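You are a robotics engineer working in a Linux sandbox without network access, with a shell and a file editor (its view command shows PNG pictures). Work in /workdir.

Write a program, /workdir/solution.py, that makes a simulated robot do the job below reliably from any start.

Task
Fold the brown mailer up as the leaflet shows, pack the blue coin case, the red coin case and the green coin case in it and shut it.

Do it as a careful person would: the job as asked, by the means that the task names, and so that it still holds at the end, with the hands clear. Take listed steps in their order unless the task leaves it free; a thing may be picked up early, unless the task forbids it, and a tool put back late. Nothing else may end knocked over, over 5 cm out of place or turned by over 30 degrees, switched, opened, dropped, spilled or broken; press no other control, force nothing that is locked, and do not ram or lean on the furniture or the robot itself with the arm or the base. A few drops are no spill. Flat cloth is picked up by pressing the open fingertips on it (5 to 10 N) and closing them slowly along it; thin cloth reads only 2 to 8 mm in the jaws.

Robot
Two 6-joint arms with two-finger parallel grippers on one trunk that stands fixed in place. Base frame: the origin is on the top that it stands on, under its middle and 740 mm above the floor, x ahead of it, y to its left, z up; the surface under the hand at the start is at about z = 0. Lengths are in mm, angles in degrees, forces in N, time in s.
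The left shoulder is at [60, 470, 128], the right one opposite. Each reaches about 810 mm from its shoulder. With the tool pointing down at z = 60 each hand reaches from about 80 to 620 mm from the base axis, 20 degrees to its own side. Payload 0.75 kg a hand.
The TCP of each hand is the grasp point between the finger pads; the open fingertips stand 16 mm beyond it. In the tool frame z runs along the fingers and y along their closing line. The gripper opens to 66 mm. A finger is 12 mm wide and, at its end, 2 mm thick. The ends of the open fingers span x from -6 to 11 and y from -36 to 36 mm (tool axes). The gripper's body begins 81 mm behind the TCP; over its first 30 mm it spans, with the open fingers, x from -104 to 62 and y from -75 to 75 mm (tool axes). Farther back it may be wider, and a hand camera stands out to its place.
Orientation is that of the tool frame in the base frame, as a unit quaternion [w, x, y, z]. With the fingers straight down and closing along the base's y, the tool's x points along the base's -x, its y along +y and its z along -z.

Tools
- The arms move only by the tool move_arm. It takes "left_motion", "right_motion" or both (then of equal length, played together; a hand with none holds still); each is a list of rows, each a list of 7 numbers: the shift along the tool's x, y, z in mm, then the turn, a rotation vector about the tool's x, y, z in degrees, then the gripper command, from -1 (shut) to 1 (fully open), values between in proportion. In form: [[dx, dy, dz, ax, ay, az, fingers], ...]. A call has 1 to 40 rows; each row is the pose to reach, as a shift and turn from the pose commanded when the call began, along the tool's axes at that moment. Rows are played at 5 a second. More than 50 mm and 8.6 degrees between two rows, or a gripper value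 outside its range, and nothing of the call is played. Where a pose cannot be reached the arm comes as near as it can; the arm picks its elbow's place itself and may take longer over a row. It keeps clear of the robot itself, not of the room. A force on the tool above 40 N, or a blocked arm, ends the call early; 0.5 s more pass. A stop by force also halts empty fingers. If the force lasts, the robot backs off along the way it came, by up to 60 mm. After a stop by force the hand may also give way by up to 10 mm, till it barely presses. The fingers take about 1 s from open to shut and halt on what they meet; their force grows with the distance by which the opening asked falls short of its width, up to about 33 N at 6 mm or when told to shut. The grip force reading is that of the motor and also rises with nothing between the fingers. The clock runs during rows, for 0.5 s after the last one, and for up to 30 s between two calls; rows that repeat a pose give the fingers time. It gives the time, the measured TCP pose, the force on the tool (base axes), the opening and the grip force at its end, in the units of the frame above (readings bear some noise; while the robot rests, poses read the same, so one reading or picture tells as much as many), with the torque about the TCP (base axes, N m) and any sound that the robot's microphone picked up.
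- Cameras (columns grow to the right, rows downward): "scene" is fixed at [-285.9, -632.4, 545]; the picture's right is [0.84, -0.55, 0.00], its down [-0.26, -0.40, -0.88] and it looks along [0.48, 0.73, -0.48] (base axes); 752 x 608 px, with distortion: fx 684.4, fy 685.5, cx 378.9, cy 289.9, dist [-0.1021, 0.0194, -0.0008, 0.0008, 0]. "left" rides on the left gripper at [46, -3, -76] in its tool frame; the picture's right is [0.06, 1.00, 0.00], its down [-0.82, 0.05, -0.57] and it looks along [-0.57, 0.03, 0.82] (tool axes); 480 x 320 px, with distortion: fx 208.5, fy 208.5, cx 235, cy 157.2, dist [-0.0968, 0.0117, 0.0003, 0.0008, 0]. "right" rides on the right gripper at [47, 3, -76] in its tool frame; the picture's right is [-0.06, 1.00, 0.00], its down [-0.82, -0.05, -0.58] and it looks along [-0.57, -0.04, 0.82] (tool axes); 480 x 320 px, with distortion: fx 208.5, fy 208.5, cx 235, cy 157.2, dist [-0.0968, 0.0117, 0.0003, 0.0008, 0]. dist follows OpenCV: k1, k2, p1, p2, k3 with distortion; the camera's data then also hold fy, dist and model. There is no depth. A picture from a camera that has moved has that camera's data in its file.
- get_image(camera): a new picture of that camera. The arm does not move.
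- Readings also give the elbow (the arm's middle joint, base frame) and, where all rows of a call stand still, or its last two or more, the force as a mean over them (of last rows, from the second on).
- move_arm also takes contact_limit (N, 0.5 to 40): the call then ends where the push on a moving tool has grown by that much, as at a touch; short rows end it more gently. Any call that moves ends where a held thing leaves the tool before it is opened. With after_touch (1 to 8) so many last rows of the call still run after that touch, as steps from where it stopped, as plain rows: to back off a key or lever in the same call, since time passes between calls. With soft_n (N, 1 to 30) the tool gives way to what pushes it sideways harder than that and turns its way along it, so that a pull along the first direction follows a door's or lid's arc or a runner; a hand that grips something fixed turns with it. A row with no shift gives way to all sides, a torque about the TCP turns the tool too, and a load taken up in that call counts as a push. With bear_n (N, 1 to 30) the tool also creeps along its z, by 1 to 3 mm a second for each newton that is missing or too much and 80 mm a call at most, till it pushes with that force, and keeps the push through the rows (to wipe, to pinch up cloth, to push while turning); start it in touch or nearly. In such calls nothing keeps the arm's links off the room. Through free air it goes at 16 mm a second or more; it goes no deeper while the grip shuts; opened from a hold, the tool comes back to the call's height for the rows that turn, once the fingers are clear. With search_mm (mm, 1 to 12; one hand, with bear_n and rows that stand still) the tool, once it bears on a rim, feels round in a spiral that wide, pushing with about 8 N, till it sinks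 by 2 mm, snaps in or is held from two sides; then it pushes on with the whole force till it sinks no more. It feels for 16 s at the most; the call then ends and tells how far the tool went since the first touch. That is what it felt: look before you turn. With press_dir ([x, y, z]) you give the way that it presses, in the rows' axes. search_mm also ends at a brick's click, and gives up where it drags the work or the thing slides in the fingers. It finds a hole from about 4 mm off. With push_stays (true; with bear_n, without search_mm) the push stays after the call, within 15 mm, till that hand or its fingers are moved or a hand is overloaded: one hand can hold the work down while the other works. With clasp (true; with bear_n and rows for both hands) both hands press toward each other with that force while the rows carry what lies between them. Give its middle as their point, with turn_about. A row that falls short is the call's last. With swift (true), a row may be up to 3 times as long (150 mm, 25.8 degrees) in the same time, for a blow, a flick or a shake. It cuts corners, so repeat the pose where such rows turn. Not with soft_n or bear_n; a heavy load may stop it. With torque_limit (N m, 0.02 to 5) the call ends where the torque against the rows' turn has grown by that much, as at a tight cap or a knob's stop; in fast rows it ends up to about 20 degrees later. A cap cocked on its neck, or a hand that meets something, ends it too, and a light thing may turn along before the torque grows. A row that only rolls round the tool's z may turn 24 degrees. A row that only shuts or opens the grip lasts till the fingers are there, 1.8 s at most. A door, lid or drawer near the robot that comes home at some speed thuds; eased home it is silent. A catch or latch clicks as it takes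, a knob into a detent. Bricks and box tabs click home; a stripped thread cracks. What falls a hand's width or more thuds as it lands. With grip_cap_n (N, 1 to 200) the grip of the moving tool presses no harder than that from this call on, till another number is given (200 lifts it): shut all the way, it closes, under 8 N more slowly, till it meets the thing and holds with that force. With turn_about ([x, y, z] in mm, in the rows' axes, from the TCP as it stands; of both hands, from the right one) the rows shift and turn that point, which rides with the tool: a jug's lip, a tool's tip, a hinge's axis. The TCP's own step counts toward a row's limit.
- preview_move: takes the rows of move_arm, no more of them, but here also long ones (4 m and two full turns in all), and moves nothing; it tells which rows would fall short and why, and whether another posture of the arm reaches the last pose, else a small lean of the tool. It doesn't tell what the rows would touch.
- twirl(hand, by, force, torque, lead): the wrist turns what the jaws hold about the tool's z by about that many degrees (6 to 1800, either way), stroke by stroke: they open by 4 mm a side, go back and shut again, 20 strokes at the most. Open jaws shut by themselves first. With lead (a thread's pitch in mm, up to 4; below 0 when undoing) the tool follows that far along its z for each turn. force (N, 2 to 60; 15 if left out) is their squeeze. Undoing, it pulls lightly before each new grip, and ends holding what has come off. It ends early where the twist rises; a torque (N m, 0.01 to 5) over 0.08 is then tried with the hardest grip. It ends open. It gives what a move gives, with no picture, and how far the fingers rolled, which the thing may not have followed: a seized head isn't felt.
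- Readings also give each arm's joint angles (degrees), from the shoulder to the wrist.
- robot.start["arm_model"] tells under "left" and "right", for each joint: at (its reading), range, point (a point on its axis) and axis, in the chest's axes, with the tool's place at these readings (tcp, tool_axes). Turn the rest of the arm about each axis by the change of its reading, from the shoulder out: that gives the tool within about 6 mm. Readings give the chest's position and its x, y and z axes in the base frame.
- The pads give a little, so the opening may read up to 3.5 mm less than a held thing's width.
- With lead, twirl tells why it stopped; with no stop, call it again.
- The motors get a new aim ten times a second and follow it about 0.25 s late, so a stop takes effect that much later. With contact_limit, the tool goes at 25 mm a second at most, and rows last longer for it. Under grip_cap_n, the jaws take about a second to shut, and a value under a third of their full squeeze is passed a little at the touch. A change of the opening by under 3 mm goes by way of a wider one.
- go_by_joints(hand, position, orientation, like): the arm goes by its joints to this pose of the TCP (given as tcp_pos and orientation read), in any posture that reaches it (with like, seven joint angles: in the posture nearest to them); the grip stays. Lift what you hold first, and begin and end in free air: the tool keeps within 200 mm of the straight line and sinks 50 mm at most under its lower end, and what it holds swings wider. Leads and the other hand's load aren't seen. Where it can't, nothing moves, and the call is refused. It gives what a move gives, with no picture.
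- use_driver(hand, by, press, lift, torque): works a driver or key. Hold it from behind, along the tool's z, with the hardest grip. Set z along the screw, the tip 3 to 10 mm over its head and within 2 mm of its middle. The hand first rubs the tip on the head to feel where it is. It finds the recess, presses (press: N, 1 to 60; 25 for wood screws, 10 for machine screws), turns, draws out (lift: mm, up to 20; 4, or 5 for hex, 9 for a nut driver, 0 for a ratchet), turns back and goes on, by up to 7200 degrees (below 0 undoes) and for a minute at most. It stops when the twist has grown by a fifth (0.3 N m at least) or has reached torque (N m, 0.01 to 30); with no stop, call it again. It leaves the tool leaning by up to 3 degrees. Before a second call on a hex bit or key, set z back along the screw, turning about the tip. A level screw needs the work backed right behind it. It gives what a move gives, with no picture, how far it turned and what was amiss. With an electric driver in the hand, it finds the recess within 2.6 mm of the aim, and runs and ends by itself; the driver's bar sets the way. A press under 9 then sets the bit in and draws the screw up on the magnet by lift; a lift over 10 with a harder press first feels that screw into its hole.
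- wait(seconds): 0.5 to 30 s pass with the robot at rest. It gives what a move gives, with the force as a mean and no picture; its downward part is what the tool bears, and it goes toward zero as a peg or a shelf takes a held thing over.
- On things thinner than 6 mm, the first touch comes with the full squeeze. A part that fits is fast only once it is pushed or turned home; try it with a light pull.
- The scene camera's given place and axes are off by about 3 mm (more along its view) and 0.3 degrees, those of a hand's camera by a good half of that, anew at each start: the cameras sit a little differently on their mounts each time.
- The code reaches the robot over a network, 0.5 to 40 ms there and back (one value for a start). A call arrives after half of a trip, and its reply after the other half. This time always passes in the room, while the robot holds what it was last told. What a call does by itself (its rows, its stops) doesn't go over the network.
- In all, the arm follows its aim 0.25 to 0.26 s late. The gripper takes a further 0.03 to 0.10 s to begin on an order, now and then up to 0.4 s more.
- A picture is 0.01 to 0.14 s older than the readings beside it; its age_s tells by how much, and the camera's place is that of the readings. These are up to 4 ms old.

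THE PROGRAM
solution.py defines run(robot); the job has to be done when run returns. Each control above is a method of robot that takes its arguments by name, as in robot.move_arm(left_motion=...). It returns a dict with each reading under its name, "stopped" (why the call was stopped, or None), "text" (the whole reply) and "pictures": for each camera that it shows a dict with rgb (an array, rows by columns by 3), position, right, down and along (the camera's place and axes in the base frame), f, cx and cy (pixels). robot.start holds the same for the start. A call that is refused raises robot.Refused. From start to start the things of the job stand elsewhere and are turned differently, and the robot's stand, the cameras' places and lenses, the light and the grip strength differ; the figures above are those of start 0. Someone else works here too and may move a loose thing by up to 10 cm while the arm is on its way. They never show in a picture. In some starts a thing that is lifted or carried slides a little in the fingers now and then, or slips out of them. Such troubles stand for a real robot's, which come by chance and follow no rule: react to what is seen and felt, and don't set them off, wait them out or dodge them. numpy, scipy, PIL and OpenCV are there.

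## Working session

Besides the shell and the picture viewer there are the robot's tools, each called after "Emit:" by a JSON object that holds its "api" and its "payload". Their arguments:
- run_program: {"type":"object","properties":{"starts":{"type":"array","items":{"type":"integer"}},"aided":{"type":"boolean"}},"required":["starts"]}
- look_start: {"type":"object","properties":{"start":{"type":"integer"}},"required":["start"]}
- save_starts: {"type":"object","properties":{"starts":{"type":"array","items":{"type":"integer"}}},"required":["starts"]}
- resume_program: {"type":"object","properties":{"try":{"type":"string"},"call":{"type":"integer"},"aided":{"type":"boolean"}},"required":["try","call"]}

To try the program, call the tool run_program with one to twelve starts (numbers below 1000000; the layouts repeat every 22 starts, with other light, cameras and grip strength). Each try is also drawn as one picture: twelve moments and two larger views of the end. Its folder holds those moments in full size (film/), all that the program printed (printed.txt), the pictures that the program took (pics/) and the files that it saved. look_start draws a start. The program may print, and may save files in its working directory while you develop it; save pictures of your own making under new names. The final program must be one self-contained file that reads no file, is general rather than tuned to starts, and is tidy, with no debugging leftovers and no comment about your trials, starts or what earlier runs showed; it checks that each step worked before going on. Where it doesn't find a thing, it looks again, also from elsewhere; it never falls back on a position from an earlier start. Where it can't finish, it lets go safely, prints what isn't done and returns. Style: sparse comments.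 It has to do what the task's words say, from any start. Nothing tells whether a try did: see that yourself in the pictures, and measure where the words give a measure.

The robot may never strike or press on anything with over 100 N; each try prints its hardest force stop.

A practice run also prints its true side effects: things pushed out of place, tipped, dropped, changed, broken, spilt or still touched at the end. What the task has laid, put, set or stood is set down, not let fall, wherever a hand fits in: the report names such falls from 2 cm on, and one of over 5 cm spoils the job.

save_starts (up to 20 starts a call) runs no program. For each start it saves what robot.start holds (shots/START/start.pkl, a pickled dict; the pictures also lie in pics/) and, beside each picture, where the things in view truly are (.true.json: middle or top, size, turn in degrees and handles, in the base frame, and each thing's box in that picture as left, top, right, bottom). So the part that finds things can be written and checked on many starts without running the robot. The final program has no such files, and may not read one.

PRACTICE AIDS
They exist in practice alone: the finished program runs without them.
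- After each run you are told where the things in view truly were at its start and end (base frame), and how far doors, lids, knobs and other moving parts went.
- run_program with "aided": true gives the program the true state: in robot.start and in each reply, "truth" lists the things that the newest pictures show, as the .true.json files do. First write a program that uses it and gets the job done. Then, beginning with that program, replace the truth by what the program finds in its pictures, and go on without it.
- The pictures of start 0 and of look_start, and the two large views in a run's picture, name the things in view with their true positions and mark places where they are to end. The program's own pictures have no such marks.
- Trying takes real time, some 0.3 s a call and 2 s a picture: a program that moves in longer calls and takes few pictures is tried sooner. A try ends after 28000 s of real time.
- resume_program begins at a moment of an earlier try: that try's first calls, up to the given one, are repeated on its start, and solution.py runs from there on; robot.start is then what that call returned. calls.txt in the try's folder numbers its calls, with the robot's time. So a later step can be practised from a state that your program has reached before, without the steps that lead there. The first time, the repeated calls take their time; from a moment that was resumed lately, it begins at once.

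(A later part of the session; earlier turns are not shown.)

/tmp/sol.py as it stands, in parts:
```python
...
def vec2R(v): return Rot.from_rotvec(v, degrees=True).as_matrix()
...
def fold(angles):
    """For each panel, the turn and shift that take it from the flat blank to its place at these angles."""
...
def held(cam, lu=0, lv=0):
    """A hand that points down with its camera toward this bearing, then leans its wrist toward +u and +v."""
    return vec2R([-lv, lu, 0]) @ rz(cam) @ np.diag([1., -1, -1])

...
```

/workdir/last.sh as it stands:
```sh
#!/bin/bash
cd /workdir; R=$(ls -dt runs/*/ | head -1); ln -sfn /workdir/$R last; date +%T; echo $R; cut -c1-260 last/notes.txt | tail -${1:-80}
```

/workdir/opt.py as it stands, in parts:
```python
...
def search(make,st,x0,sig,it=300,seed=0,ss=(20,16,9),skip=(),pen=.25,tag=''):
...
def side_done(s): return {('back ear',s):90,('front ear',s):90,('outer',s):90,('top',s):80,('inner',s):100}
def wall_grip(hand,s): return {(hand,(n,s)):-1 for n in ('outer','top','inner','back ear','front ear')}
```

```bash
cd /workdir && ./last.sh 150 | sed -n '/left_hold/,$p' | awk '!/r tip/ || NR<22' | cut -c1-200
```

```text
== left_hold 200 225.3
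[204] seated t=230.4 [146.0, 172.0, 2.0] -41.0 0 back=83.5 front=86.7 Lfront ear=-6.1 Louter=0.8 lid=8.9 Rback ear=89.6 Rinner=98.5 Router=90.1 Rtop=81.9
       l tip [-62.   53.4  29.5] miss [ 0.2 -0.1 -0.5] F [3.1 0.3 7.5] gap 2.1 shift [ 0.   0.  -3.1]
       r tip [  3.8 -91.4  58.3] miss [-1.2 -1.5 -3.7] F [ 4.5  3.2 18.1] gap 2.8 shift [ 6.  -3.5 -7.1]
[206] after seat t=231.4 [146.0, 172.0, 2.0] -41.0 0 back=83.5 front=86.7 Lfront ear=-6.1 Louter=0.8 lid=8.9 Rback ear=89.4 Rinner=97.5 Router=89.5 Rtop=81.7
       l tip [-62.   53.4  29.5] miss [ 0.2 -0.1 -0.5] F [3.4 0.7 6.4] gap 2.1 shift [ 0.   0.  -3.1]
       r tip [  7.4 -92.1  79.9] miss [ 2.4 -2.2  2.9] F [-3.  -0.2 -5.2] gap 2.6 shift [ 6.  -3.5 -7.1]
[214] side pinched t=241.8 [148.0, 173.0, 2.0] -42.0 0 back=83.5 front=86.7 Lfront ear=-6.1 Rinner=99.1 Router=90.1 Rtop=81.4
       l tip [ -7.9 188.5 100.3] miss [ 2.1 -1.5  0.3] F [-5.9  0.8 -1.5] gap 0.0 shift [ 0.   0.  -3.1]
       r tip [ -9.9 -91.1  29.4] miss [ 3.1 -1.2 -0.3] F [-0.3  0.2  4.9] gap 8.4 shift [ 6.  -3.5 -7.1]
[217] shifted t=244.4 [108.0, 148.0, 2.0] -26.0 0 back=83.5 front=86.7 Lback ear=-10.2 lid=8.8 Rinner=99.4 Router=90.2 Rtop=81.0
       l tip [ 75.5 160.5 100.1] miss [ 2.3 -2.   0.1] F [-4.4  1.1 -2.3] gap 0.0 shift [ 0.   0.  -3.1]
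       r tip [-14.6 -90.8  30.5] miss [-1.  -1.5  0.8] F [7.1 2.1 6.8] gap 8.3 shift [ 6.  -3.5 -7.1]
== left_ears 217 244.4
[220] before back ear t=247.1 [108.0, 148.0, 2.0] -26.0 0 back=83.5 front=86.7 Lback ear=-10.1 lid=8.8 Rinner=99.4 Router=90.2 Rtop=81.0
       l tip [ 85.4 170.5  21.8] miss [ 1.4 -1.4  0.9] F [-3.   1.3  3.4] gap 0.0 shift [ 0.   0.  -3.1]
       r tip [-10.5 -90.9  30.1] miss [-1.5 -1.6  0.4] F [-0.5  0.8  2.5] gap 8.3 shift [ 6.  -3.5 -7.1]
[222] back ear 90 t=249.8 [108.0, 147.0, 2.0] -26.0 0 front=86.7 Lback ear=82.8 Lfront ear=-6.1 Rback ear=89.8 Rinner=99.4 Router=90.3 Rtop=81.0
       l tip [18.9 98.3 28.4] miss [-1.4  2.   0.3] F [ 7.8 -0.1  0.9] gap 0.0 shift [ 0.   0.  -3.1]
       r tip [-10.5 -91.1  30.1] miss [-1.5 -1.8  0.4] F [ 0.7 -0.1  4. ] gap 8.3 shift [ 6.  -3.5 -7.1]
[225] back ear held t=254.9 [109.0, 148.0, 2.0] -26.0 0 back=83.5 front=86.7 Lback ear=159.4 lid=8.8 Rback ear=89.8 Rfront ear=89.8 Rinner=99.4 Router=90.3 Rtop=81.0
       l tip [36.4 56.6 26.2] miss [-3.8  0.9  0.3] F [5.3 1.9 1.4] gap 0.0 shift [ 0.   0.  -3.1]
[228] back ear free t=258.0 [109.0, 148.0, 2.0] -26.0 0 front=86.6 Lback ear=90.9 Lfront ear=-6.1 Rback ear=89.8 Rfront ear=89.8 Rinner=99.4 Router=90.2 Rtop=81.0
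       l tip [-12.4 137.7  31.9] miss [-0.6 -0.3  0.1] F [ 7.6 -2.4  1.3] gap 0.0 shift [ 0.   0.  -3.1]
[230] before front ear t=259.7 [109.0, 148.0, 2.0] -26.0 0 front=86.6 Lfront ear=-6.1 Rback ear=89.8 Rfront ear=89.8 Rinner=99.4 Router=90.2 Rtop=81.0
       l tip [-82.9 170.8  27.8] miss [-0.3 -1.1 -1.3] F [ 7.2 -1.8  1.6] gap 0.0 shift [ 0.   0.  -3.1]
[232] front ear 90 t=262.4 [109.0, 148.0, 2.0] -27.0 0 front=86.6 Lback ear=90.9 Lfront ear=82.9 Rback ear=89.7 Rfront ear=89.7 Rinner=99.4 Router=90.1 Rtop=81.0
       l tip [-18.5  97.9  32.3] miss [-0.   1.6  1. ] F [-8.   2.7 -2.6] gap 0.0 shift [ 0.   0.  -3.1]
[235] front ear held t=267.5 [109.0, 148.0, 2.0] -27.0 0 back=83.5 front=86.6 Lback ear=90.9 Lfront ear=158.1 Rfront ear=89.8 Rinner=99.4 Router=90.2 Rtop=81.0
       l tip [-38.1  56.4  29.4] miss [ 0.5  0.7 -1.2] F [-5.9  1.1 -1.5] gap 0.0 shift [ 0.   0.  -3.1]
[238] front ear free t=270.3 [109.0, 148.0, 2.0] -27.0 0 front=86.6 Lback ear=90.9 Lfront ear=90.0 Rback ear=89.8 Rinner=99.4 Router=90.2 Rtop=81.0
       l tip [ 13.8 137.1  31.9] miss [-0.  -0.9 -0.6] F [-7.2  0.8 -2.6] gap 0.0 shift [ 0.   0.  -3.1]
== left_wall 238 270.3
[240] before flap t=272.1 [109.0, 148.0, 2.0] -27.0 0 back=83.5 front=86.6 Rback ear=89.8 Rfront ear=89.7 Rinner=99.4 Router=90.2 Rtop=81.0
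       l tip [-13.3 208.3  66. ] miss [-0.5  1.3 -0.2] F [ 5.7 -3.9 -0.6] gap 59.5 shift [ 0.   0.  -3.1]
[243] lifted t=274.5 [107.0, 148.0, 9.0] -26.0 4 back=83.5 front=86.6 Rback ear=89.5 Rfront ear=89.5 Rinner=99.9 Router=89.6 Rtop=80.5
       l tip [-13.8 208.3  31.7] miss [-1.   1.3  2.5] F [-2.8  1.1  2.4] gap 59.5 shift [ 0.   0.  -3.1]
[246] hooked t=277.0 [109.0, 149.0, 2.0] -26.0 0 front=86.6 Lfront ear=89.9 Linner=3.3 Louter=7.8 Ltop=3.9 Rback ear=90.0 Rfront ear=90.0 Rinner=99.8 Router=90.4 Rtop=80.6
       l tip [-13.1 175.1  29.2] miss [-0.3  0.2  0. ] F [-5.4  4.3 -2.5] gap 59.7 shift [ 0.   0.  -3.1]
[249] flap up t=279.9 [109.0, 149.0, 2.0] -27.0 0 front=86.6 Lfront ear=89.9 Linner=6.1 Louter=84.0 Ltop=7.0 Rback ear=89.8 Rfront ear=89.8 Rinner=99.6 Router=90.3 Rtop=80.8
       l tip [-13.6  83.  111.2] miss [-1.   1.1 -0.6] F [ 1.7  2.2 -3.9] gap 30.1 shift [ 0.   0.  -3.1]
[251] rolled t=282.6 [109.0, 149.0, 2.0] -27.0 0 front=86.6 Lback ear=90.9 Lfront ear=90.1 Linner=12.4 Louter=90.4 Ltop=64.4 lid=8.8 Rback ear=89.8 Rinner=99.6 Router=90.3 Rtop=80.8
       l tip [-13.9  38.4  81.1] miss [-0.7 -0.2  1.7] F [5.2 1.1 2.7] gap 28.4 shift [ 0.   0.  -3.1]
[253] astride t=285.3 [109.0, 150.0, 2.0] -27.0 0 front=86.6 Lback ear=90.9 Lfront ear=90.0 Linner=9.1 Louter=82.0 Ltop=78.8 Rback ear=89.9 Rinner=99.6 Router=90.3 Rtop=80.8
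       l tip [-11.4  79.8  71.4] miss [ 0.6 -0.3  0.7] F [-8.6 -3.2  0.6] gap 59.8 shift [ 0.   0.  -3.1]
[255] half down t=287.1 [109.0, 150.0, 2.0] -27.0 0 front=86.6 Lback ear=88.9 Lfront ear=90.0 Linner=60.9 Louter=86.2 Ltop=75.2 Rinner=99.6 Router=90.3 Rtop=80.8
       l tip [-11.1  78.8  34.6] miss [ 0.9 -0.6  0.4] F [-7.7 -3.1  0.2] gap 42.0 shift [ 0.   0.  -3.1]
[258] squeezed t=289.6 [109.0, 149.0, 2.0] -26.0 0 front=86.5 Lback ear=90.0 Lfront ear=90.0 Linner=111.1 Louter=90.4 Ltop=68.9 Rinner=99.6 Router=90.4 Rtop=80.8
       l tip [-13.1  90.1  29.9] miss [-1.  -2.4  4.7] F [-0.1 -4.1 21.9] gap 9.8 shift [ 0.   0.  -3.1]
[260] rocked out t=290.9 [109.0, 149.0, 2.0] -26.0 0 front=86.5 Lback ear=89.8 Lfront ear=89.8 Linner=117.5 Louter=90.3 Ltop=62.2 Rfront ear=89.9 Rinner=99.6 Router=90.4 Rtop=80.8
       l tip [-13.7  89.3  29.9] miss [-1.7 -0.6  6.1] F [-3.  -1.6 13.3] gap 8.4 shift [ 0.   0.  -3.1]
   # 261 heard: click, click
[262] rocked in t=292.5 [109.0, 149.0, 2.0] -26.0 0 front=86.5 Lback ear=90.0 Lfront ear=90.0 Linner=99.9 Louter=90.5 Ltop=80.5 Rinner=99.6 Router=90.4 Rtop=80.8
       l tip [-12.8  90.8  28.3] miss [-0.6 -2.5  2.5] F [10.3  4.8 11.5] gap 11.3 shift [ 0.   0.  -3.1]
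[266] side free t=297.0 [109.0, 149.0, 2.0] -26.0 0 Lback ear=89.5 Lfront ear=89.5 Linner=100.0 Louter=89.6 Ltop=79.2 Rback ear=89.9 Rfront ear=89.9 Rinner=99.6 Router=90.4 Rtop=80.8
       l tip [-25.   89.7  80.1] miss [-1.  -0.2  0.1] F [ 0.8 -0.4 -5.2] gap 33.8 shift [ 0.   0.  -3.1]
== end 266 297.0
```

```bash
cd /workdir && cat > d11.py <<'E'
from opt import *
B={'front':87,'back':84,'lid':9,**side_done(-1),**side_done(1)}
def byf(x,way):
    x=np.array(x,float); y=held(*x[3:6])[:,1]; return [*(x[:3]-y*np.sign(y@way)*x[6]/2),*x[3:]]
def wing(s,cam,hc,other):
    worker,holder=('left','right') if s>0 else ('right','left')
    def make(x):
        hold=[x[0],-s*89.9,28,hc,x[1],0,10]; out=[]
        for w,r,off,gap,lam in ((0,65,12,0,9),(0,40,5,0,12),(45,40,4,30,20),(90,40,1,60,14),(125,40,0,42,9),(160,39,0,16,9)):
            A={**B,'lid':lam,('wing',s):w,('wing',-s):other}; R,t=fold(A)['wing',s]; p=R@[113.4+54,s*(82+r),-off]+t
            lu,lv,c=[np.interp(w,[0,90,160],x[i:i+3]) for i in (2,5,8)]
            out.append((A,{worker:byf([*p,cam+s*c,lu,s*lv,gap],[-1,0,0]),holder:hold},{(worker,('wing',s)):45,(worker,'lid'):60*(w>100),**wall_grip(holder,-s)}))
        return out
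    return make
def tuck(cam,bc):
    def make(x):
        stop=[62,x[0],42,bc+x[1],x[2],x[3],50]; out=[]; W={**B,('wing',1):92,('wing',-1):92}
        for tau,lam in ((0,9),(50,9),(100,x[6])):
            A={**W,'tuck':tau,'lid':lam}; R,t=fold(A)['tuck']; p=R@[221.1+20,x[4],1.5]+t
            M=vec2R([0,-(84+lam+tau-90),0])@held(cam,0,x[5]); out.append((A,{'left':[*p,*angles_of(M),4],'right':stop},{('left','tuck'):-1,('right','back'):30}))
        return out
    return make
def close(cam,bc):
    def make(x):
        stop=[62,x[0],42,bc+x[1],x[2],x[3],50]; out=[]; W={**B,('wing',1):92,('wing',-1):92}
        for k,(tau,lam) in enumerate(((55,12),(90,25),(102,50),(104,70),(95,82))):
            A={**W,'tuck':tau,'lid':lam}; R,t=fold(A)['tuck']; p=R@[221.1+26,x[4],-3]+t
            out.append((A,{'left':[*p,cam+x[5],np.interp(k,[0,4],x[6:8]),x[8],0],'right':stop},{('left','tuck'):30,('right','back'):30}))
        return out
    return make
def angles_of(R):
    w=-R[:,2]; lean=w[:2]/max(np.hypot(*w[:2]),1e-9)*np.degrees(np.arccos(np.clip(w[2],-1,1))); x=vec2R([-lean[1],lean[0],0]).T@R[:,0]
    return [np.degrees(np.arctan2(x[1],x[0])),*lean]
if __name__=='__main__':
    st=(205,140,-5); m=sys.argv[1]; ss=(10,8,6)
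    if m=='w':
        for s,other in ((1,0),(-1,92)):
            for cam in (90,-90):
                search(wing(s,cam,0,other),st,[-15,-24,15,0,0,55,55,55,0,0,0],[4,4,6,3,1,8,8,8,6,3,1],it=160,tag=f'wing {s} cam {cam}',ss=ss)
    else:
        for cam in (90,-90):
            for bc in (0,180): search(tuck(cam,bc),st,[-20,0,35,-25,0,10,12],[10,10,8,8,10,10,4],it=160,tag=f'tuck {cam} stop {bc}',ss=ss)
        for cam in (0,90,180): search(close(cam,180),st,[-20,0,35,-25,0,0,-5,-50,5],[10,10,8,8,8,15,8,8,8],it=160,tag=f'close {cam}',ss=ss)
E
(python3 d11.py w) > /tmp/e.txt 2>&1 & (python3 d11.py t) > /tmp/r.txt 2>&1; wait; cat /tmp/e.txt /tmp/r.txt; python3 - <<'E'
import json,glob
for n in range(20):
    seen={}
    for f in glob.glob(f'/workdir/shots/{n}/**/*.true.json',recursive=True):
        d=json.load(open(f)); d=d if isinstance(d,list) else d.get('things',d)
        for t in d: seen[t['name']]=t
    print(n,[(k[:3],t['centre'][:2],t['yaw']) for k,t in seen.items() if 'coin' in k or 'grey' in k])
print([t for k,t in seen.items() if 'coin' in k or 'grey' in k or 'inside' in k])
E
```

```text
wing 1 cam 90 score 5.5 station [243. 142.   7.] [-14. -19.  13.  -1.   0.  59.  66.  67.  -0.   1.   0.] 
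      R:front/f-1=15@0 L:tuck/f-1=18@5 L:lid/g1=18@4 L:wingL/f1=22@5 L:tuck/g1=22@4 L:lid/f1=24@5 R:wingR/cam=26@2 R:lid/cam=26@2 L:wingL/f-1=28@3
wing 1 cam -90 score 5.6 station [222. 154.   3.] [ -3. -24.  17.   1.   0.  49.  57.  76.  -4.  -1.   0.] 
      R:front/f-1=18@0 L:lid/g-1=22@5 R:lid/cam=23@2 R:wingR/cam=23@2 L:wingL/f-1=24@5 L:wingL/f1=27@3 L:table=29@5 L:tuck/g-1=30@5 R:tuck/cam=30@2
wing -1 cam 90 score -2.3 station [176. 147.  -1.] [-13. -31.  16.   0.  -0.  52.  59.  67.  -3.  -1.   0.] 
      L:wingL/cam=4@2 L:front/f1=5@0 R:lid/g-1=12@5 R:tuck/g-1=20@5 R:wingR/f1=21@5 R:pitch=25@0 R:wingR/f-1=30@3 R:tuck/f1=33@4
wing -1 cam -90 score -2.1 station [213. 151.  16.] [-14. -30.  14.   2.   1.  56.  54.  53.  -3.   0.   1.] 
      L:wingL/cam=4@2 L:front/f1=5@0 R:tuck/f-1=10@5 R:wingR/f-1=22@5 R:lid/f-1=23@5 R:wingR/f1=26@3 R:tuck/g-1=33@3
tuck 90 stop 0 score 0.8 station [194. 188. -29.] [-19.  -4.  60. -22.   2.   4.   3.] 
      R:lid/f-1=12@2 L:front/rail=16@2 R:wingR/f1=17@2 R:back/f1=19@0 L:lid/f-1=21@2 R:table=25@0 R:outerR/g1=26@0 L:topR/big=27@2 L:innerR/big=27@2
tuck 90 stop 180 score 1.7 station [208. 163. -29.] [-14.  -4.  46. -15.   3.   4.   3.] 
      R:lid/f-1=9@2 L:front/rail=15@2 R:wingR/f-1=20@2 R:back/f-1=20@0 R:table=21@0 L:lid/f-1=22@2 R:tuck/cam=25@2 R:back earR/g-1=25@0 L:topR/big=27@2
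tuck -90 stop 0 score -7.0 station [108. 103.  24.] [-19.  12.  45. -45.   2.  12.   7.] 
      R:lid/f-1=7@2 L:front/rail=8@2 R:tuck/big=10@0 L:roll=11@0 R:wingR/g1=11@2 R:back earR/f1=13@0 R:lim=14@0 L:lim=14@0 R:table=15@0
tuck -90 stop 180 score -13.5 station [129. 109.  19.] [-14.   5.  36. -31.   1.   9.   9.] 
      L:lim=-7@0 L:roll=-5@0 R:wingR/cam=2@2 R:lid/f1=4@0 L:front/rail=5@2 R:reach=5@0 R:lim=11@0 R:tuck/cam=16@2 L:topL/big=16@2
close 0 score 1.2 station [187. 131. -18.] [-15.  -1.  43. -16.   0.   0. -12. -53.   5.] 
      R:lid/f1=8@3 L:front/f-1=10@4 R:back/f-1=19@0 L:lid/f1=20@3 R:wingR/f-1=20@0 card/tray=21@0 R:back earR/g-1=24@0 L:lid/f-1=25@1 R:table=26@0
close 90 score 0.7 station [186. 147. -17.] [-16.  -3.  42. -20.   0. -12.  -6. -52.  -1.] 
      R:lid/f1=8@3 L:front/f-1=9@4 L:lid/f1=17@3 R:wingR/f-1=17@0 R:back/f-1=19@0 R:back earR/g-1=20@0 L:lid/f-1=23@0 R:outerR/g-1=23@0 R:table=24@0
close 180 score 0.7 station [193. 132. -11.] [-18.  -4.  42. -21.   1.   1. -11. -53.   1.] 
      R:lid/f1=9@3 L:front/f1=9@4 R:wingR/f-1=15@0 L:lid/f-1=18@3 R:back/f-1=18@0 R:back earR/g-1=19@0 R:outerR/g-1=20@0 R:table=22@0 R:topR/f-1=25@0
0 [('blu', [59.0, -206.0], -114.0), ('red', [135.0, -245.0], -122.0), ('gre', [211.0, -283.0], -111.0)]
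1 [('blu', [169.0, -271.0], 46.0), ('red', [111.0, -208.0], 38.0), ('gre', [54.0, -146.0], 49.0)]
2 [('blu', [60.0, -152.0], -82.0), ('red', [145.0, -145.0], -90.0), ('gre', [230.0, -137.0], -79.0), ('gre', [145.0, -145.0], -85.0)]
3 [('blu', [20.0, -146.0], -98.0), ('red', [104.0, -162.0], -106.0), ('gre', [187.0, -178.0], -95.0)]
4 [('blu', [146.0, -70.0], -160.0), ('red', [171.0, -151.0], -168.0), ('gre', [197.0, -232.0], -157.0), ('gre', [171.0, -151.0], -163.0)]
5 [('blu', [68.0, -147.0], -85.0), ('red', [153.0, -144.0], -93.0), ('gre', [238.0, -141.0], -82.0), ('gre', [153.0, -144.0], -88.0)]
6 [('blu', [63.0, -183.0], -89.0), ('red', [148.0, -186.0], -97.0), ('gre', [233.0, -189.0], -86.0), ('gre', [148.0, -186.0], -92.0)]
7 [('blu', [214.0, -195.0], 118.0), ('red', [137.0, -232.0], 110.0), ('gre', [60.0, -268.0], 121.0), ('gre', [137.0, -232.0], 115.0)]
8 [('blu', [147.0, -106.0], -176.0), ('red', [148.0, -191.0], 176.0), ('gre', [149.0, -276.0], -173.0), ('gre', [148.0, -191.0], -179.0)]
9 [('blu', [59.0, -151.0], -88.0), ('red', [144.0, -153.0], -96.0), ('gre', [229.0, -154.0], -85.0), ('gre', [144.0, -153.0], -91.0)]
10 [('blu', [221.0, -246.0], 7.0), ('red', [215.0, -161.0], -1.0), ('gre', [209.0, -76.0], 10.0), ('gre', [215.0, -161.0], 4.0)]
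11 [('blu', [196.0, -172.0], 132.0), ('red', [129.0, -225.0], 124.0), ('gre', [63.0, -278.0], 135.0), ('gre', [129.0, -225.0], 129.0)]
12 [('blu', [56.0, -153.0], -89.0), ('gre', [226.0, -160.0], -86.0)]
13 [('blu', [211.0, -319.0], 55.0), ('red', [144.0, -266.0], 47.0), ('gre', [78.0, -213.0], 58.0)]
14 [('blu', [213.0, -137.0], 98.0), ('red', [128.0, -144.0], 90.0), ('gre', [44.0, -151.0], 101.0)]
15 [('blu', [59.0, -228.0], -98.0), ('red', [142.0, -244.0], -106.0), ('gre', [226.0, -259.0], -95.0), ('gre', [142.0, -244.0], -101.0)]
16 [('blu', [196.0, -314.0], 24.0), ('red', [166.0, -235.0], 16.0), ('gre', [135.0, -155.0], 27.0), ('gre', [166.0, -235.0], 21.0)]
17 [('blu', [247.0, -248.0], 97.0), ('red', [162.0, -253.0], 89.0), ('gre', [78.0, -258.0], 100.0)]
18 [('blu', [149.0, -64.0], -153.0), ('red', [183.0, -141.0], -161.0), ('gre', [218.0, -219.0], -150.0), ('gre', [183.0, -141.0], -156.0)]
19 [('blu', [205.0, -269.0], 69.0), ('red', [127.0, -235.0], 61.0), ('gre', [50.0, -200.0], 72.0)]
[{'name': 'blue coin case', 'centre': [205.0, -269.0, 12.0], 'size': [84.0, 46.0, 16.0], 'yaw': 69.0, 'tilt': 0, 'foot_top_z': [4.0, 20.0]}, {'name': 'brown mailer inside', 'top': [90.0, 197.0, 3.0], 'size': [142.0, 84.0], 'yaw': -86.0}, {'name': 'red coin case', 'centre': [127.0, -235.0, 12.0], 'size': [60.0, 44.0, 16.0], 'yaw': 61.0, 'tilt': 0, 'foot_top_z': [4.0, 20.0]}, {'name': 'green coin case', 'centre': [50.0, -200.0, 12.0], 'size': [44.0, 44.0, 16.0], 'yaw': 72.0, 'tilt': 0, 'foot_top_z': [4.0, 20.0]}]
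```

```bash
cd /workdir && ls && wc -l src/*.py && cat src/job.py
```

```text
__pycache__
all.sh
an1.py
an10.py
an2.py
an3.py
an4.py
an5.py
an6.py
an7.py
an8.py
an9.py
d1.py
d10.py
d11.py
d2.py
d3.py
d4.py
d5.py
d6.py
d7.py
d8.py
d9.py
des1.py
des2.py
des3.py
dump.py
fake.py
fitsag.py
fitsag2.py
fitsag3.py
fitsag4.py
geo.py
geo1.py
last
last.sh
mk.py
mk.sh
mont.py
opt.py
pics
runs
shots
solution.py
src
start0
t1.py
te.py
v
zoom.py
  198 src/arm.py
  167 src/arm_old.py
   45 src/box.py
   33 src/cam.py
   78 src/dev.py
   42 src/e1.py
   32 src/e2.py
   19 src/e3.py
   29 src/e4.py
   36 src/e5.py
   15 src/e6.py
   33 src/e7.py
  421 src/job.py
  195 src/job_pry.py
   70 src/kin.py
   13 src/paths.py
 1426 total

def knots(x, table):
    table = np.array(table, float)
    return [np.interp(x, table[:, 0], column) for column in table[:, 1:].T]

def span(a, b, step): return np.linspace(a, b, int(np.ceil(abs(b - a) / step)) + 1)

def cs(deg): return np.array([np.cos(np.radians(deg)), np.sin(np.radians(deg))])

def raised(x, by): return np.r_[x[:2], x[2] + by, x[3:]]

def backed(x, by): return np.r_[x[:3] - held(*x[3:6])[:, 2] * by, x[3:]]

def reaching(arm, x, slack=22):
    """Leans a pose toward the arm's shoulder as far as its reach requires."""
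    x, home = x.copy(), SHOULDER[arm.hand]
    way = (home - x[:3])[:2] / np.linalg.norm((home - x[:3])[:2])
    while np.linalg.norm(backed(x, HAND + 16)[:3] - home) > UPPER + FORE - slack and np.hypot(*x[4:6]) < 50:
        x[4:6] += way
    return x

def loaded(x, force): return np.r_[x[:7], force]

def by_finger(x, way):
    """Moves a pose so that the inner edge of the finger that lies toward this way comes to its point."""
    y = held(*x[3:6])[:, 1]
    return np.r_[x[:3] - y * np.sign(y @ way) * x[6] / 2, x[3:]]

class Job:
    def __init__(self, robot):
        self.robot, self.rig = robot, Rig(robot)
        self.left, self.right = self.rig.left, self.rig.right
        self.place = np.zeros(3)
        self.angles = {}
        self.table_edge = -66.

    def at(self, u, v, z, cam, lu=0, lv=0, gap=0, side=1, place=None):
        """A pose given in the box's frame; on side -1 it is mirrored to the box's right."""
        x, y, yaw = self.place if place is None else place
        B = rz(yaw)
        return np.r_[B @ [u, side * v, z] + [x, y, 0], side * cam + yaw, B[:2, :2] @ [lu, side * lv], gap, 0, 0, 0]

    def way(self, u, v, z=0): return rz(self.place[2]) @ [u, v, z]

    def on(self, name, point, angles):
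        """Where a point of a panel, given on the flat blank, is at these angles."""
        R, t = fold({**self.angles, **angles})[name]
        return R @ point + t

    def hold(self, arm, pose, *via, force=20.):
        arm.travel(*via, raised(pose, 4))
        arm.press(pose[2], force)

    def push_down(self, arm, pose, *via, force=20.):
        """Holds a panel that springs up from the table."""
        arm.travel(*via, raised(pose, 22))
        arm.follow([pose], step=6)
        arm.bear(pose[2], force)

    def let_go(self, arm):
        arm.follow([arm.unload()], step=6)

    def drag(self, arm, local, goal):
        start = self.place.copy()
        arm.follow([loaded(self.at(*local, place=start + (goal - start) * t), arm.aim[7:])
                    for t in np.linspace(0, 1, 9)[1:]], step=10, turn=4)
        self.place = np.array(goal, float)

    def edge_poses(self, pose):
        """pose makes a hand's pose from the way out of a crease, the height, the outward lean and the opening.
        Gives the way out, and the pose that puts the outer finger's tip at a distance and angle from the crease."""
        out = pose(201, 0, 0, 0)[:3] - pose(200, 0, 0, 0)[:3]
        def arc(r, angle, lean, gap, back=0):
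            c, s = cs(angle)
            return by_finger(pose(back + r * c + 1.2 * s, 1.5 + r * s - 1.2 * c, lean, gap), out)
        return out, arc

    def get_under(self, arm, pose, reach):
        _, arc = self.edge_poses(pose)
        arm.follow([arc(reach + 6, 8, 36, 50), arc(reach + 4, 3, 36, 50), arc(reach - 9, 4, 36, 50), arc(reach - 13, 10, 36, 50)], step=7)

    def turn_up(self, arm, pose, reach, end, seconds):
        _, arc = self.edge_poses(pose)
        def behind(angle): return arc(reach - 13, angle, *knots(angle, [(16, 42, 50), (30, 36, 50), (70, 30, 34), (90, 30, 26)]))
        arm.follow([behind(a) for a in span(16, end, 6)], step=7)
        self.rest(seconds)
        self.look('held', arm)
        arm.follow([behind(a) for a in span(end, .55 * end, 8)], step=10)

    def rest(self, seconds): self.rig.last = self.robot.wait(seconds=seconds)

    def free_of_cloth(self):
        L, R = self.left, self.right
        self.look('start')
        edge = np.array([self.at(u, v, 0, 0)[:2] for u, v in [(255, -76), (266, -71), *[(271, v) for v in range(-60, 61, 10)], (266, 71), (255, 76)]])
        under = edge[edge[:, 0] > 368]
        if not len(under):
            L.swing(self.at(0, 0, 130, 0, -12, 0, 66))
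            R.swing(np.array([260, -60, 170, -170, 10, -25, 66]))
            return
        v = np.clip((under.mean(0) - self.place[:2]) @ self.way(0, 1)[:2], -45, 45)
        spot = self.at(271 + 15, v, 2, 180, -3, 3, 66)
        L.swing(raised(spot, 110))
        grip = reaching(R, np.array([self.place[0] + 85, min(self.place[1] - 15, 210), CARD, -95, 0, -15, 0, 0, 0, 0]))
        R.swing(backed(grip, 110) - [0, 20, 0, 0, 0, 0, 0, 0, 0, 0])
        self.hold(L, spot, raised(spot, 35), force=8)
        self.hold(R, grip, force=26)
        self.look('cloth held', L, keep=True)
        for _ in range(4):
            if self.place[0] < self.table_edge + 95: break
            R.follow([R.moved(dx=self.table_edge + 75 - self.place[0])], step=19)
            self.look('drawn out', R, scene=True)
        L.follow([L.moved(dx=45)], step=12)
        self.let_go(L)
        self.let_go(R)
        R.travel(backed(R.aim, 50), np.array([240, -110, 150, -150, 5, -25, 66, 0, 0, 0]))
        L.travel(L.moved(dz=90), self.at(130, 0, 130, 90, -15, 0, 66), self.at(20, 10, 100, 0, -8, 8, 66))
        self.look('drawn out', L, scene=True)

    def lay_out(self):
        L = self.left
        def off():
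            self.hook = 27 * np.sign(self.place[2] - 8)
            return np.array([self.table_edge - 26 - self.at(-112, self.hook, 0, 0)[0], 205 + max(self.place[2], 0) - self.place[1]])
        if (np.abs(off()) < [6, 10]).all(): return
        self.hold(L, self.at(20, 10, CARD, 0, -8, 8, 0), force=24)
        for _ in range(5):
            move = off()
            if (np.abs(move) < [5, 10]).all(): break
            L.follow([L.moved(*(move * 1.1 + 3 * move / np.linalg.norm(move)))], step=16)
            self.look('dragged by %s' % move, L)
        self.let_go(L)

    def front_wall(self):
        L, R = self.left, self.right
        hold = (-170 - self.place[2], *(rz(-self.place[2])[:2, :2] @ [25, -33]))
        def pose(a, z, lean, gap): return self.at(-55.5 - a, self.hook, z, 90, -lean, 0, gap)
        out, arc = self.edge_poses(pose)
        def below(inward): return by_finger(pose(56.5 - inward, -13, 50, 50), out)
        L.travel(self.at(-40, -10, 60, 45, -20, 0, 50), raised(below(-12), 45))
        spot = self.at(22, -32, CARD, *hold)
        self.hold(R, spot, backed(spot, 150), backed(spot, 45))
        self.look('holding', R, L)
        L.follow([below(-12), below(12), arc(43.5, 0, 50, 50), arc(43.5, 16, 42, 50)], step=9)
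        self.look('begun', L)
        self.turn_up(L, pose, 56.5, 148, 6)
        L.travel(self.at(-70, -10, 85, 90, -15, 0, 34))
        self.angles['front'] = 90
        self.look('front free', L)
        self.need('front wall', 60)

    def to_station(self):
        L, R = self.left, self.right
        self.let_go(R)
        R.travel(backed(R.aim, 50), np.array([215, 20, 90, -150, 10, -32, 0, 0, 0, 0]))
        self.pinch_front(L, 45)
        self.carry(L, np.array([55, 194, 21.]))

    def pinch_front(self, arm, v):
        self.grip = (-55.5, v, 30, 90, 0, 0, 0)
        grip = lambda z, gap: self.at(-55.5, v, z, 90, 0, 0, gap)
        arm.travel(grip(72, 34))
        arm.follow([grip(30, 34)], step=14)
        arm.follow([grip(30, 0)] * 2)
        self.look('pinched', arm, keep=True)

    def carry(self, arm, goal):
        self.drag(arm, self.grip, goal)
        self.look('shifted to %s' % goal, arm, keep=True)

    def release_front(self, arm):
        arm.follow([self.at(*self.grip[:6], 25)])
        arm.travel(raised(self.at(*self.grip[:6], 25), 55))

    def crease_back(self):
        L, R = self.left, self.right
        hold = (-160, 8, -41)
        self.hold(R, self.at(84, -58, CARD, *hold), self.at(90, -95, 45, *hold))
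        def tilted(a):
            c, s = cs(a)
            return self.at(55.5 - 111 * c + 30 * s, self.grip[1], 111 * s + 30 * c, 90, .6 * a, 0, 0)
        L.follow([tilted(a) for a in span(0, 15, 4)], step=12)
        self.look('half', L, keep=True)
        L.follow([tilted(a) for a in span(15, 30, 4)], step=12)
        self.look('top', L, R, keep=True)
        L.follow([tilted(a) for a in span(30, 8, 4)], step=14)
        self.let_go(R)
        R.travel(self.at(40, -165, 60, *hold))
        L.follow([tilted(a) for a in span(8, 0, 4)], step=14)
        self.look('creased', L, R, keep=True)
        self.release_front(L)
        self.look('released', L, R)
        self.need('back wall', 3)

    def back_wall(self):
        L, R = self.left, self.right
        hold = (-180, 8, -36)
        def pose(a, z, lean, gap): return self.at(55.5 + a, np.interp(a, [-150, 100], [0, -35]), z, 90, lean, np.interp(a, [-100, 200], [18, -6]), gap)
        _, arc = self.edge_poses(pose)
        L.travel(self.at(110, 20, 135, 90, 0, 0, 30), arc(230, 20, 25, 50))
        self.push_down(R, self.at(-5, -150, CARD, *hold), self.at(10, -160, 55, *hold))
        self.look('side held', L, R)
        def behind(a, r=None):
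            reach, lean, gap = knots(a, [(30, 200, 38, 50), (70, 200, 30, 34), (90, 200, 25, 26), (150, 203, -10, 26)])
            return arc(r or reach, a, lean, gap)
        L.follow([behind(12, 230), behind(4, 228), behind(4, 203), behind(12)], step=9)
        self.look('under', L)
        L.follow([behind(a) for a in span(12, 45, 5)], step=14)
        self.look('lid 45', L, R)
        L.follow([behind(a) for a in span(45, 100, 5)], step=18)
        self.look('lid 100', L, R)
        L.follow([behind(a) for a in span(100, 153, 5)], step=18)
        self.rest(6)
        self.look('lid held', L, R)
        L.follow([behind(a) for a in span(153, 82, 5)], step=25)
        L.travel(L.moved(dz=40))
        self.angles.update(back=80, lid=8)
        self.look('lid free', L, R)
        self.let_go(R)
        R.travel(self.at(10, -190, 60, *hold))

    def press_back(self):
        L, R = self.left, self.right
        hold = (-180, 8, -36)
        self.push_down(R, self.at(-5, -150, CARD, *hold), self.at(10, -160, 55, *hold))
        def behind(angle, off=1, force=0.):
            c, s = cs(angle)
            x = self.at(*self.on('lid', [145, -15, -off], {'back': angle}), 90, max(136 - angle, -8), 0, 0)
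            return loaded(x, force * self.way(-s, 0, c))
        now = self.angles['back']
        L.travel(self.at(130, -15, 235, 90, 25, 0, 0), behind(now, 45))
        self.look('behind', L)
        L.follow([behind(now)] + [behind(a, force=2.5) for a in span(now + 10, 153, 6)], step=12)
        self.rest(6)
        self.look('back held', L, R, keep=True)
        L.follow([behind(a) for a in span(153, 80, 6)], step=14)
        L.travel(behind(80, 45), self.at(130, -15, 235, 90, 25, 0, 0))
        self.look('back free', L, R)
        self.let_go(R)
        R.travel(self.at(10, -190, 60, *hold))

    def take_front(self, arm, side, v, lean, goal):
        """Pinches the front wall away from the side that is to be folded, brings the box to its goal and holds it down."""
        self.grip = (-56.5, -side * v, 30, side * 90, -1.5, -side * lean, 0)
        pose = self.at(self.grip[0] - 6, *self.grip[1:6], 50)
        arm.travel(raised(pose, 50))
        arm.follow([pose], step=14)
        arm.follow([self.at(*self.grip)] * 2)
        self.angles['front'] = 88
        self.look('pinched', arm, keep=True)
        self.carry(arm, np.array(goal, float))
        arm.follow([loaded(arm.aim, [0, 0, -10])])

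    def shift_box(self, arm, goal):
        """Carries the box that this hand holds by the front wall to another place."""
        start, goal, hand = self.place.copy(), np.array(goal, float), arm.aim.copy()
        def carried(t):
            place = start + (goal - start) * t
            B = rz(place[2] - start[2])[:2, :2]
            return np.r_[place[:2] + B @ (hand[:2] - start[:2]), hand[2] + 2, hand[3] + place[2] - start[2], B @ hand[4:6], 0, 0, 0, 0]
        arm.follow([carried(t) for t in np.linspace(0, 1, 9)], step=10, turn=4)
        arm.follow([loaded(raised(arm.aim, -2), [0, 0, -10])])
        self.place = goal
        self.look('shifted', arm)

    def ear(self, arm, name, side, cams):
        back = name == 'back ear'
        leans = np.c_[(0, 90, 162), cams, [(-8, 53), (-25, 35), (-36, 9)] if back else [(-9, 38), (-16, 37), (6, 31)]]
        def pose(angle, r=38, off=5):
            tip = self.on((name, 1), [78 if back else -84, 89.8 + r, -off], {(name, 1): angle})
            return self.at(*tip, *knots(angle, leans), 0, side)
        arm.travel(*[] if back else [self.at(-20, 165, 85, .7 * cams[0], -15, 30, 0, side)], pose(-8, 85, 13))
        self.look('before ' + name, arm)
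        arm.follow([pose(-8, 38, 13)] + [pose(a) for a in span(0, 90, 10)], step=12)
        self.look(name + ' 90', arm, keep=True)
        arm.follow([pose(a) for a in span(90, 162, 10)], step=10)
        self.rest(3)
        self.look(name + ' held', arm, keep=True)
        arm.follow([pose(a) for a in span(162, 75, 10)], step=12)
        arm.travel(pose(60, 85))
        self.look(name + ' free', arm)

    def right_back(self, arm, side):
        """Folding an ear leans the back wall out; this stands it up again by that ear."""
        def pose(angle, gap):
            return self.at(*self.on(('back ear', 1), [55.5 + 26, 89.8 + 33, 1.5], {'back': angle, ('back ear', 1): 88}), 0, 17 - .55 * angle, 3, gap, side)
        now = self.angles['back']
        arm.travel(reaching(arm, backed(pose(now, 36), 45)))
        arm.follow([pose(now, 36), pose(now, 0), pose(now, 0)], step=12)
        self.look('ear pinched', arm, keep=True)
        arm.follow([loaded(pose(a, 0), [0, 0, -4]) for a in span(now, 91, 4)], step=5, turn=4)
        self.look('ear down', arm, keep=True)
        arm.follow([pose(89, 30), pose(89, 30)])
        arm.travel(backed(arm.aim, 55))
        self.look('back righted', arm, scene=True)

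    def side_wall(self, arm, holder, side, u, lean, skew):
        def pose(turn, lv, gap, finger=1, r=38, force=0.):
            angles = dict(zip([('outer', 1), ('top', 1), ('inner', 1)],
                              knots(turn, [(0, 0, 0, 0), (90, 90, 0, 0), (160, 90, 55, 15), (200, 90, 80, 30), (270, 90, 90, 90)])))
            cam, lu = knots(turn, [(0, skew, -4), (90, .4 * skew, lean), (168, .4 * skew, lean - 8), (200, 0, lean - 8), (260, 0, lean)])
            cam *= lv > 0
            x = by_finger(self.at(*self.on(('inner', 1), [u, 158.2 + r, 0], angles), cam, lu, lv, gap, side), finger * self.way(0, side))
            c, s = cs(turn)
            return loaded(x, force * self.way(0, -side * s * (finger > 0), c))
        def behind(turn):
            lv, gap, force = knots(turn, [(4, 45, 60, 0), (45, 36, 50, 1), (90, 30, 30, 1.5), (110, 30, 30, 2.5), (168, 32, 28, 3)])
            return pose(turn, lv, gap, force=force)
        def astride(turn):
            inner = (pose(turn, 0, 0)[:3] - self.at(0, 0, 0, 0)[:3]) @ self.way(0, side)
            return pose(turn, 0, np.interp(turn, [185, 215, 245], [110, 102, 97]) - inner, -1, force=3)
        arm.travel(raised(pose(0, 45, 60, r=70), 45))
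        self.look('before flap', arm)
        down = holder.aim.copy()
        pivot, roll = self.at(0, -93, 0, 0, side=side)[:3], 5.5 * side
        holder.follow([np.r_[pivot + rot(self.way(1, 0), roll) @ (down[:3] - pivot) + [0, 0, 3], down[3], down[4:6] + self.way(0, -roll)[:2], 0, 0, 0, 0]], step=10, turn=2)
        arm.follow([raised(pose(0, 45, 60, r=70), 8)], step=12)
        self.look('lifted', arm, keep=True)
        arm.follow([raised(pose(0, 45, 60), 8)], step=10)
        holder.follow([down], step=10, turn=2)
        self.look('hooked', arm)
        arm.follow([behind(t) for t in span(6, 90, 6)], step=12)
        self.look('flap up', arm, holder)
        arm.follow([behind(t) for t in span(90, 168, 10)], step=8)
        self.look('rolled', arm, keep=True)
        arm.follow([pose(168, 28, 0, force=3), pose(168, 0, 0, force=3), astride(170), astride(170)], step=8)
        self.look('astride', arm, keep=True)
        arm.follow([astride(t) for t in span(170, 225, 8)], step=7)
        self.look('half down', arm, keep=True)

    def click_home(self, arm, side, u, lean):
        """Squeezes the double wall and rocks the hand, which lifts the tabs over the floor and sinks them in their slots."""
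        def pose(v, z, lv, gap, down=0):
            return loaded(by_finger(self.at(u, v, z, 0, lean, lv, gap, side), self.way(0, -side)), [0, 0, -down])
        def shut(lv, down):
            x = pose(84.9, 24, lv, 10 + .6 * max(-lv, 0), down)
            return np.r_[x[:6], 0, x[7:]]
        arm.follow([pose(66, 28, -6, 38), pose(75, 24.5, -9, 29), pose(84.9, 24, -9, 15.5, 3)], step=5)
        heard = arm.follow([shut(-9, 6)] * 3)
        self.look('squeezed', arm, keep=True)
        for _ in range(3):
            heard += arm.follow([shut(3, 4)], turn=3)
            self.look('rocked out', arm, keep=True)
            heard += arm.follow([shut(-12, 8)], turn=3)
            self.look('rocked in', arm, keep=True)
            if heard.count('click') > 1: break
        else:
            raise Stuck('the tabs did not click in')
        arm.follow([np.r_[arm.aim[:6], 24, arm.aim[7:]]] * 2)
        arm.follow([self.at(u, 89.9, 26, 0, lean, 0, 34, side)])
        arm.travel(self.at(u - 12, 89.9, 80, 0, lean, 0, 34, side))
        self.look('side free', arm)

    def seat(self, arm, side):
        pose = self.at(5, 89.9, 62, 0, -17, 0, 3, side)
        arm.travel(raised(pose, 12))
        arm.follow([pose, loaded(pose, [0, 0, -18])], step=4)
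        self.rest(2)
        self.look('seated', arm, keep=True)
        arm.follow([raised(pose, 15)])
        self.look('after seat', arm)
        self.need('right inner wall' if side < 0 else 'left inner wall', 80)

    def take_side(self, arm, side, u=-13, lean=-21):
        """Pinches a finished side wall and holds the box down by it."""
        pose = self.at(u, 89.9, 28, 0, lean, 0, 36, side)
        arm.travel(backed(pose, 52))
        arm.follow([pose], step=14)
        arm.follow([self.at(u, 89.9, 28, 0, lean, 0, 0, side)] * 2)
        arm.follow([loaded(np.r_[arm.aim[:2], arm.pose[2], arm.aim[3:]], [0, 0, -10])])
        self.look('side pinched', arm)

    def let_wall_go(self, arm):
        arm.follow([np.r_[arm.aim[:7], 0, 0, 0], np.r_[arm.aim[:6], 34, 0, 0, 0]])
        arm.travel(backed(arm.aim, 55))

    def right_hold(self):
        L, R = self.left, self.right
        self.look('begin', R, scene=True)
        R.travel(raised(R.aim, 40), np.array([280, -20, 110, -150, 10, -32, 0, 0, 0, 0]))
        R.swing(self.at(60, 230, 110, 60, -5, 48, 0, -1, place=(152, 193, 39)))
        L.travel(self.at(100, 30, 250, 90, 10, 0, 34), self.at(-10, 50, 250, 90, 0, 0, 34), self.at(-70, 60, 170, 90, -10, 10, 34))
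        L.swing(self.at(-62, 60, 130, -90, -6, 25, 34))
        self.take_front(L, -1, 54, 29, (152, 193, 39))

    def right_ears(self):
        L, R = self.left, self.right
        self.ear(R, 'back ear', -1, (60, 28, 2))
        R.travel(self.at(0, 175, 80, 40, -15, 35, 30, -1))
        self.shift_box(L, (146, 171, 49))
        self.look('lean', R)
        self.right_back(R, -1)
        self.ear(R, 'front ear', -1, (55, 65, 75))

    def right_wall(self):
        self.side_wall(self.right, self.left, -1, -10, -12, 44)

    def right_click(self):
        self.click_home(self.right, -1, -10, -12)

    def left_hold(self):
        L, R = self.left, self.right
        self.angles.update({('outer', -1): 90, ('top', -1): 80, ('inner', -1): 100, ('back ear', -1): 90, ('front ear', -1): 90})
        R.shift += [4, -3.5, 0]
        self.seat(R, -1)
        self.let_wall_go(L)
        L.travel(self.at(-40, 130, 110, -45, -15, 30, 34), self.at(-10, 190, 100, 0, -10, 35, 0))
        self.take_side(R, -1)
        self.shift_box(R, (110, 152, 64))

    def left_ears(self):
        self.left.travel(self.at(40, 205, 80, 4, -8, 48, 0))
        self.ear(self.left, 'back ear', 1, (4, 4, 5))
        self.ear(self.left, 'front ear', 1, (5, 0, -5))

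    def left_wall(self):
        self.side_wall(self.left, self.right, 1, -12, -10, 0)
        self.click_home(self.left, 1, -12, -10)
        self.angles.update({('outer', 1): 90, ('top', 1): 80, ('inner', 1): 100, ('back ear', 1): 90, ('front ear', 1): 90})

    STEPS = ('free_of_cloth', 'lay_out', 'front_wall', 'to_station', 'crease_back', 'back_wall', 'press_back', 'right_hold', 'right_ears', 'right_wall', 'right_click', 'left_hold', 'left_ears', 'left_wall')
```

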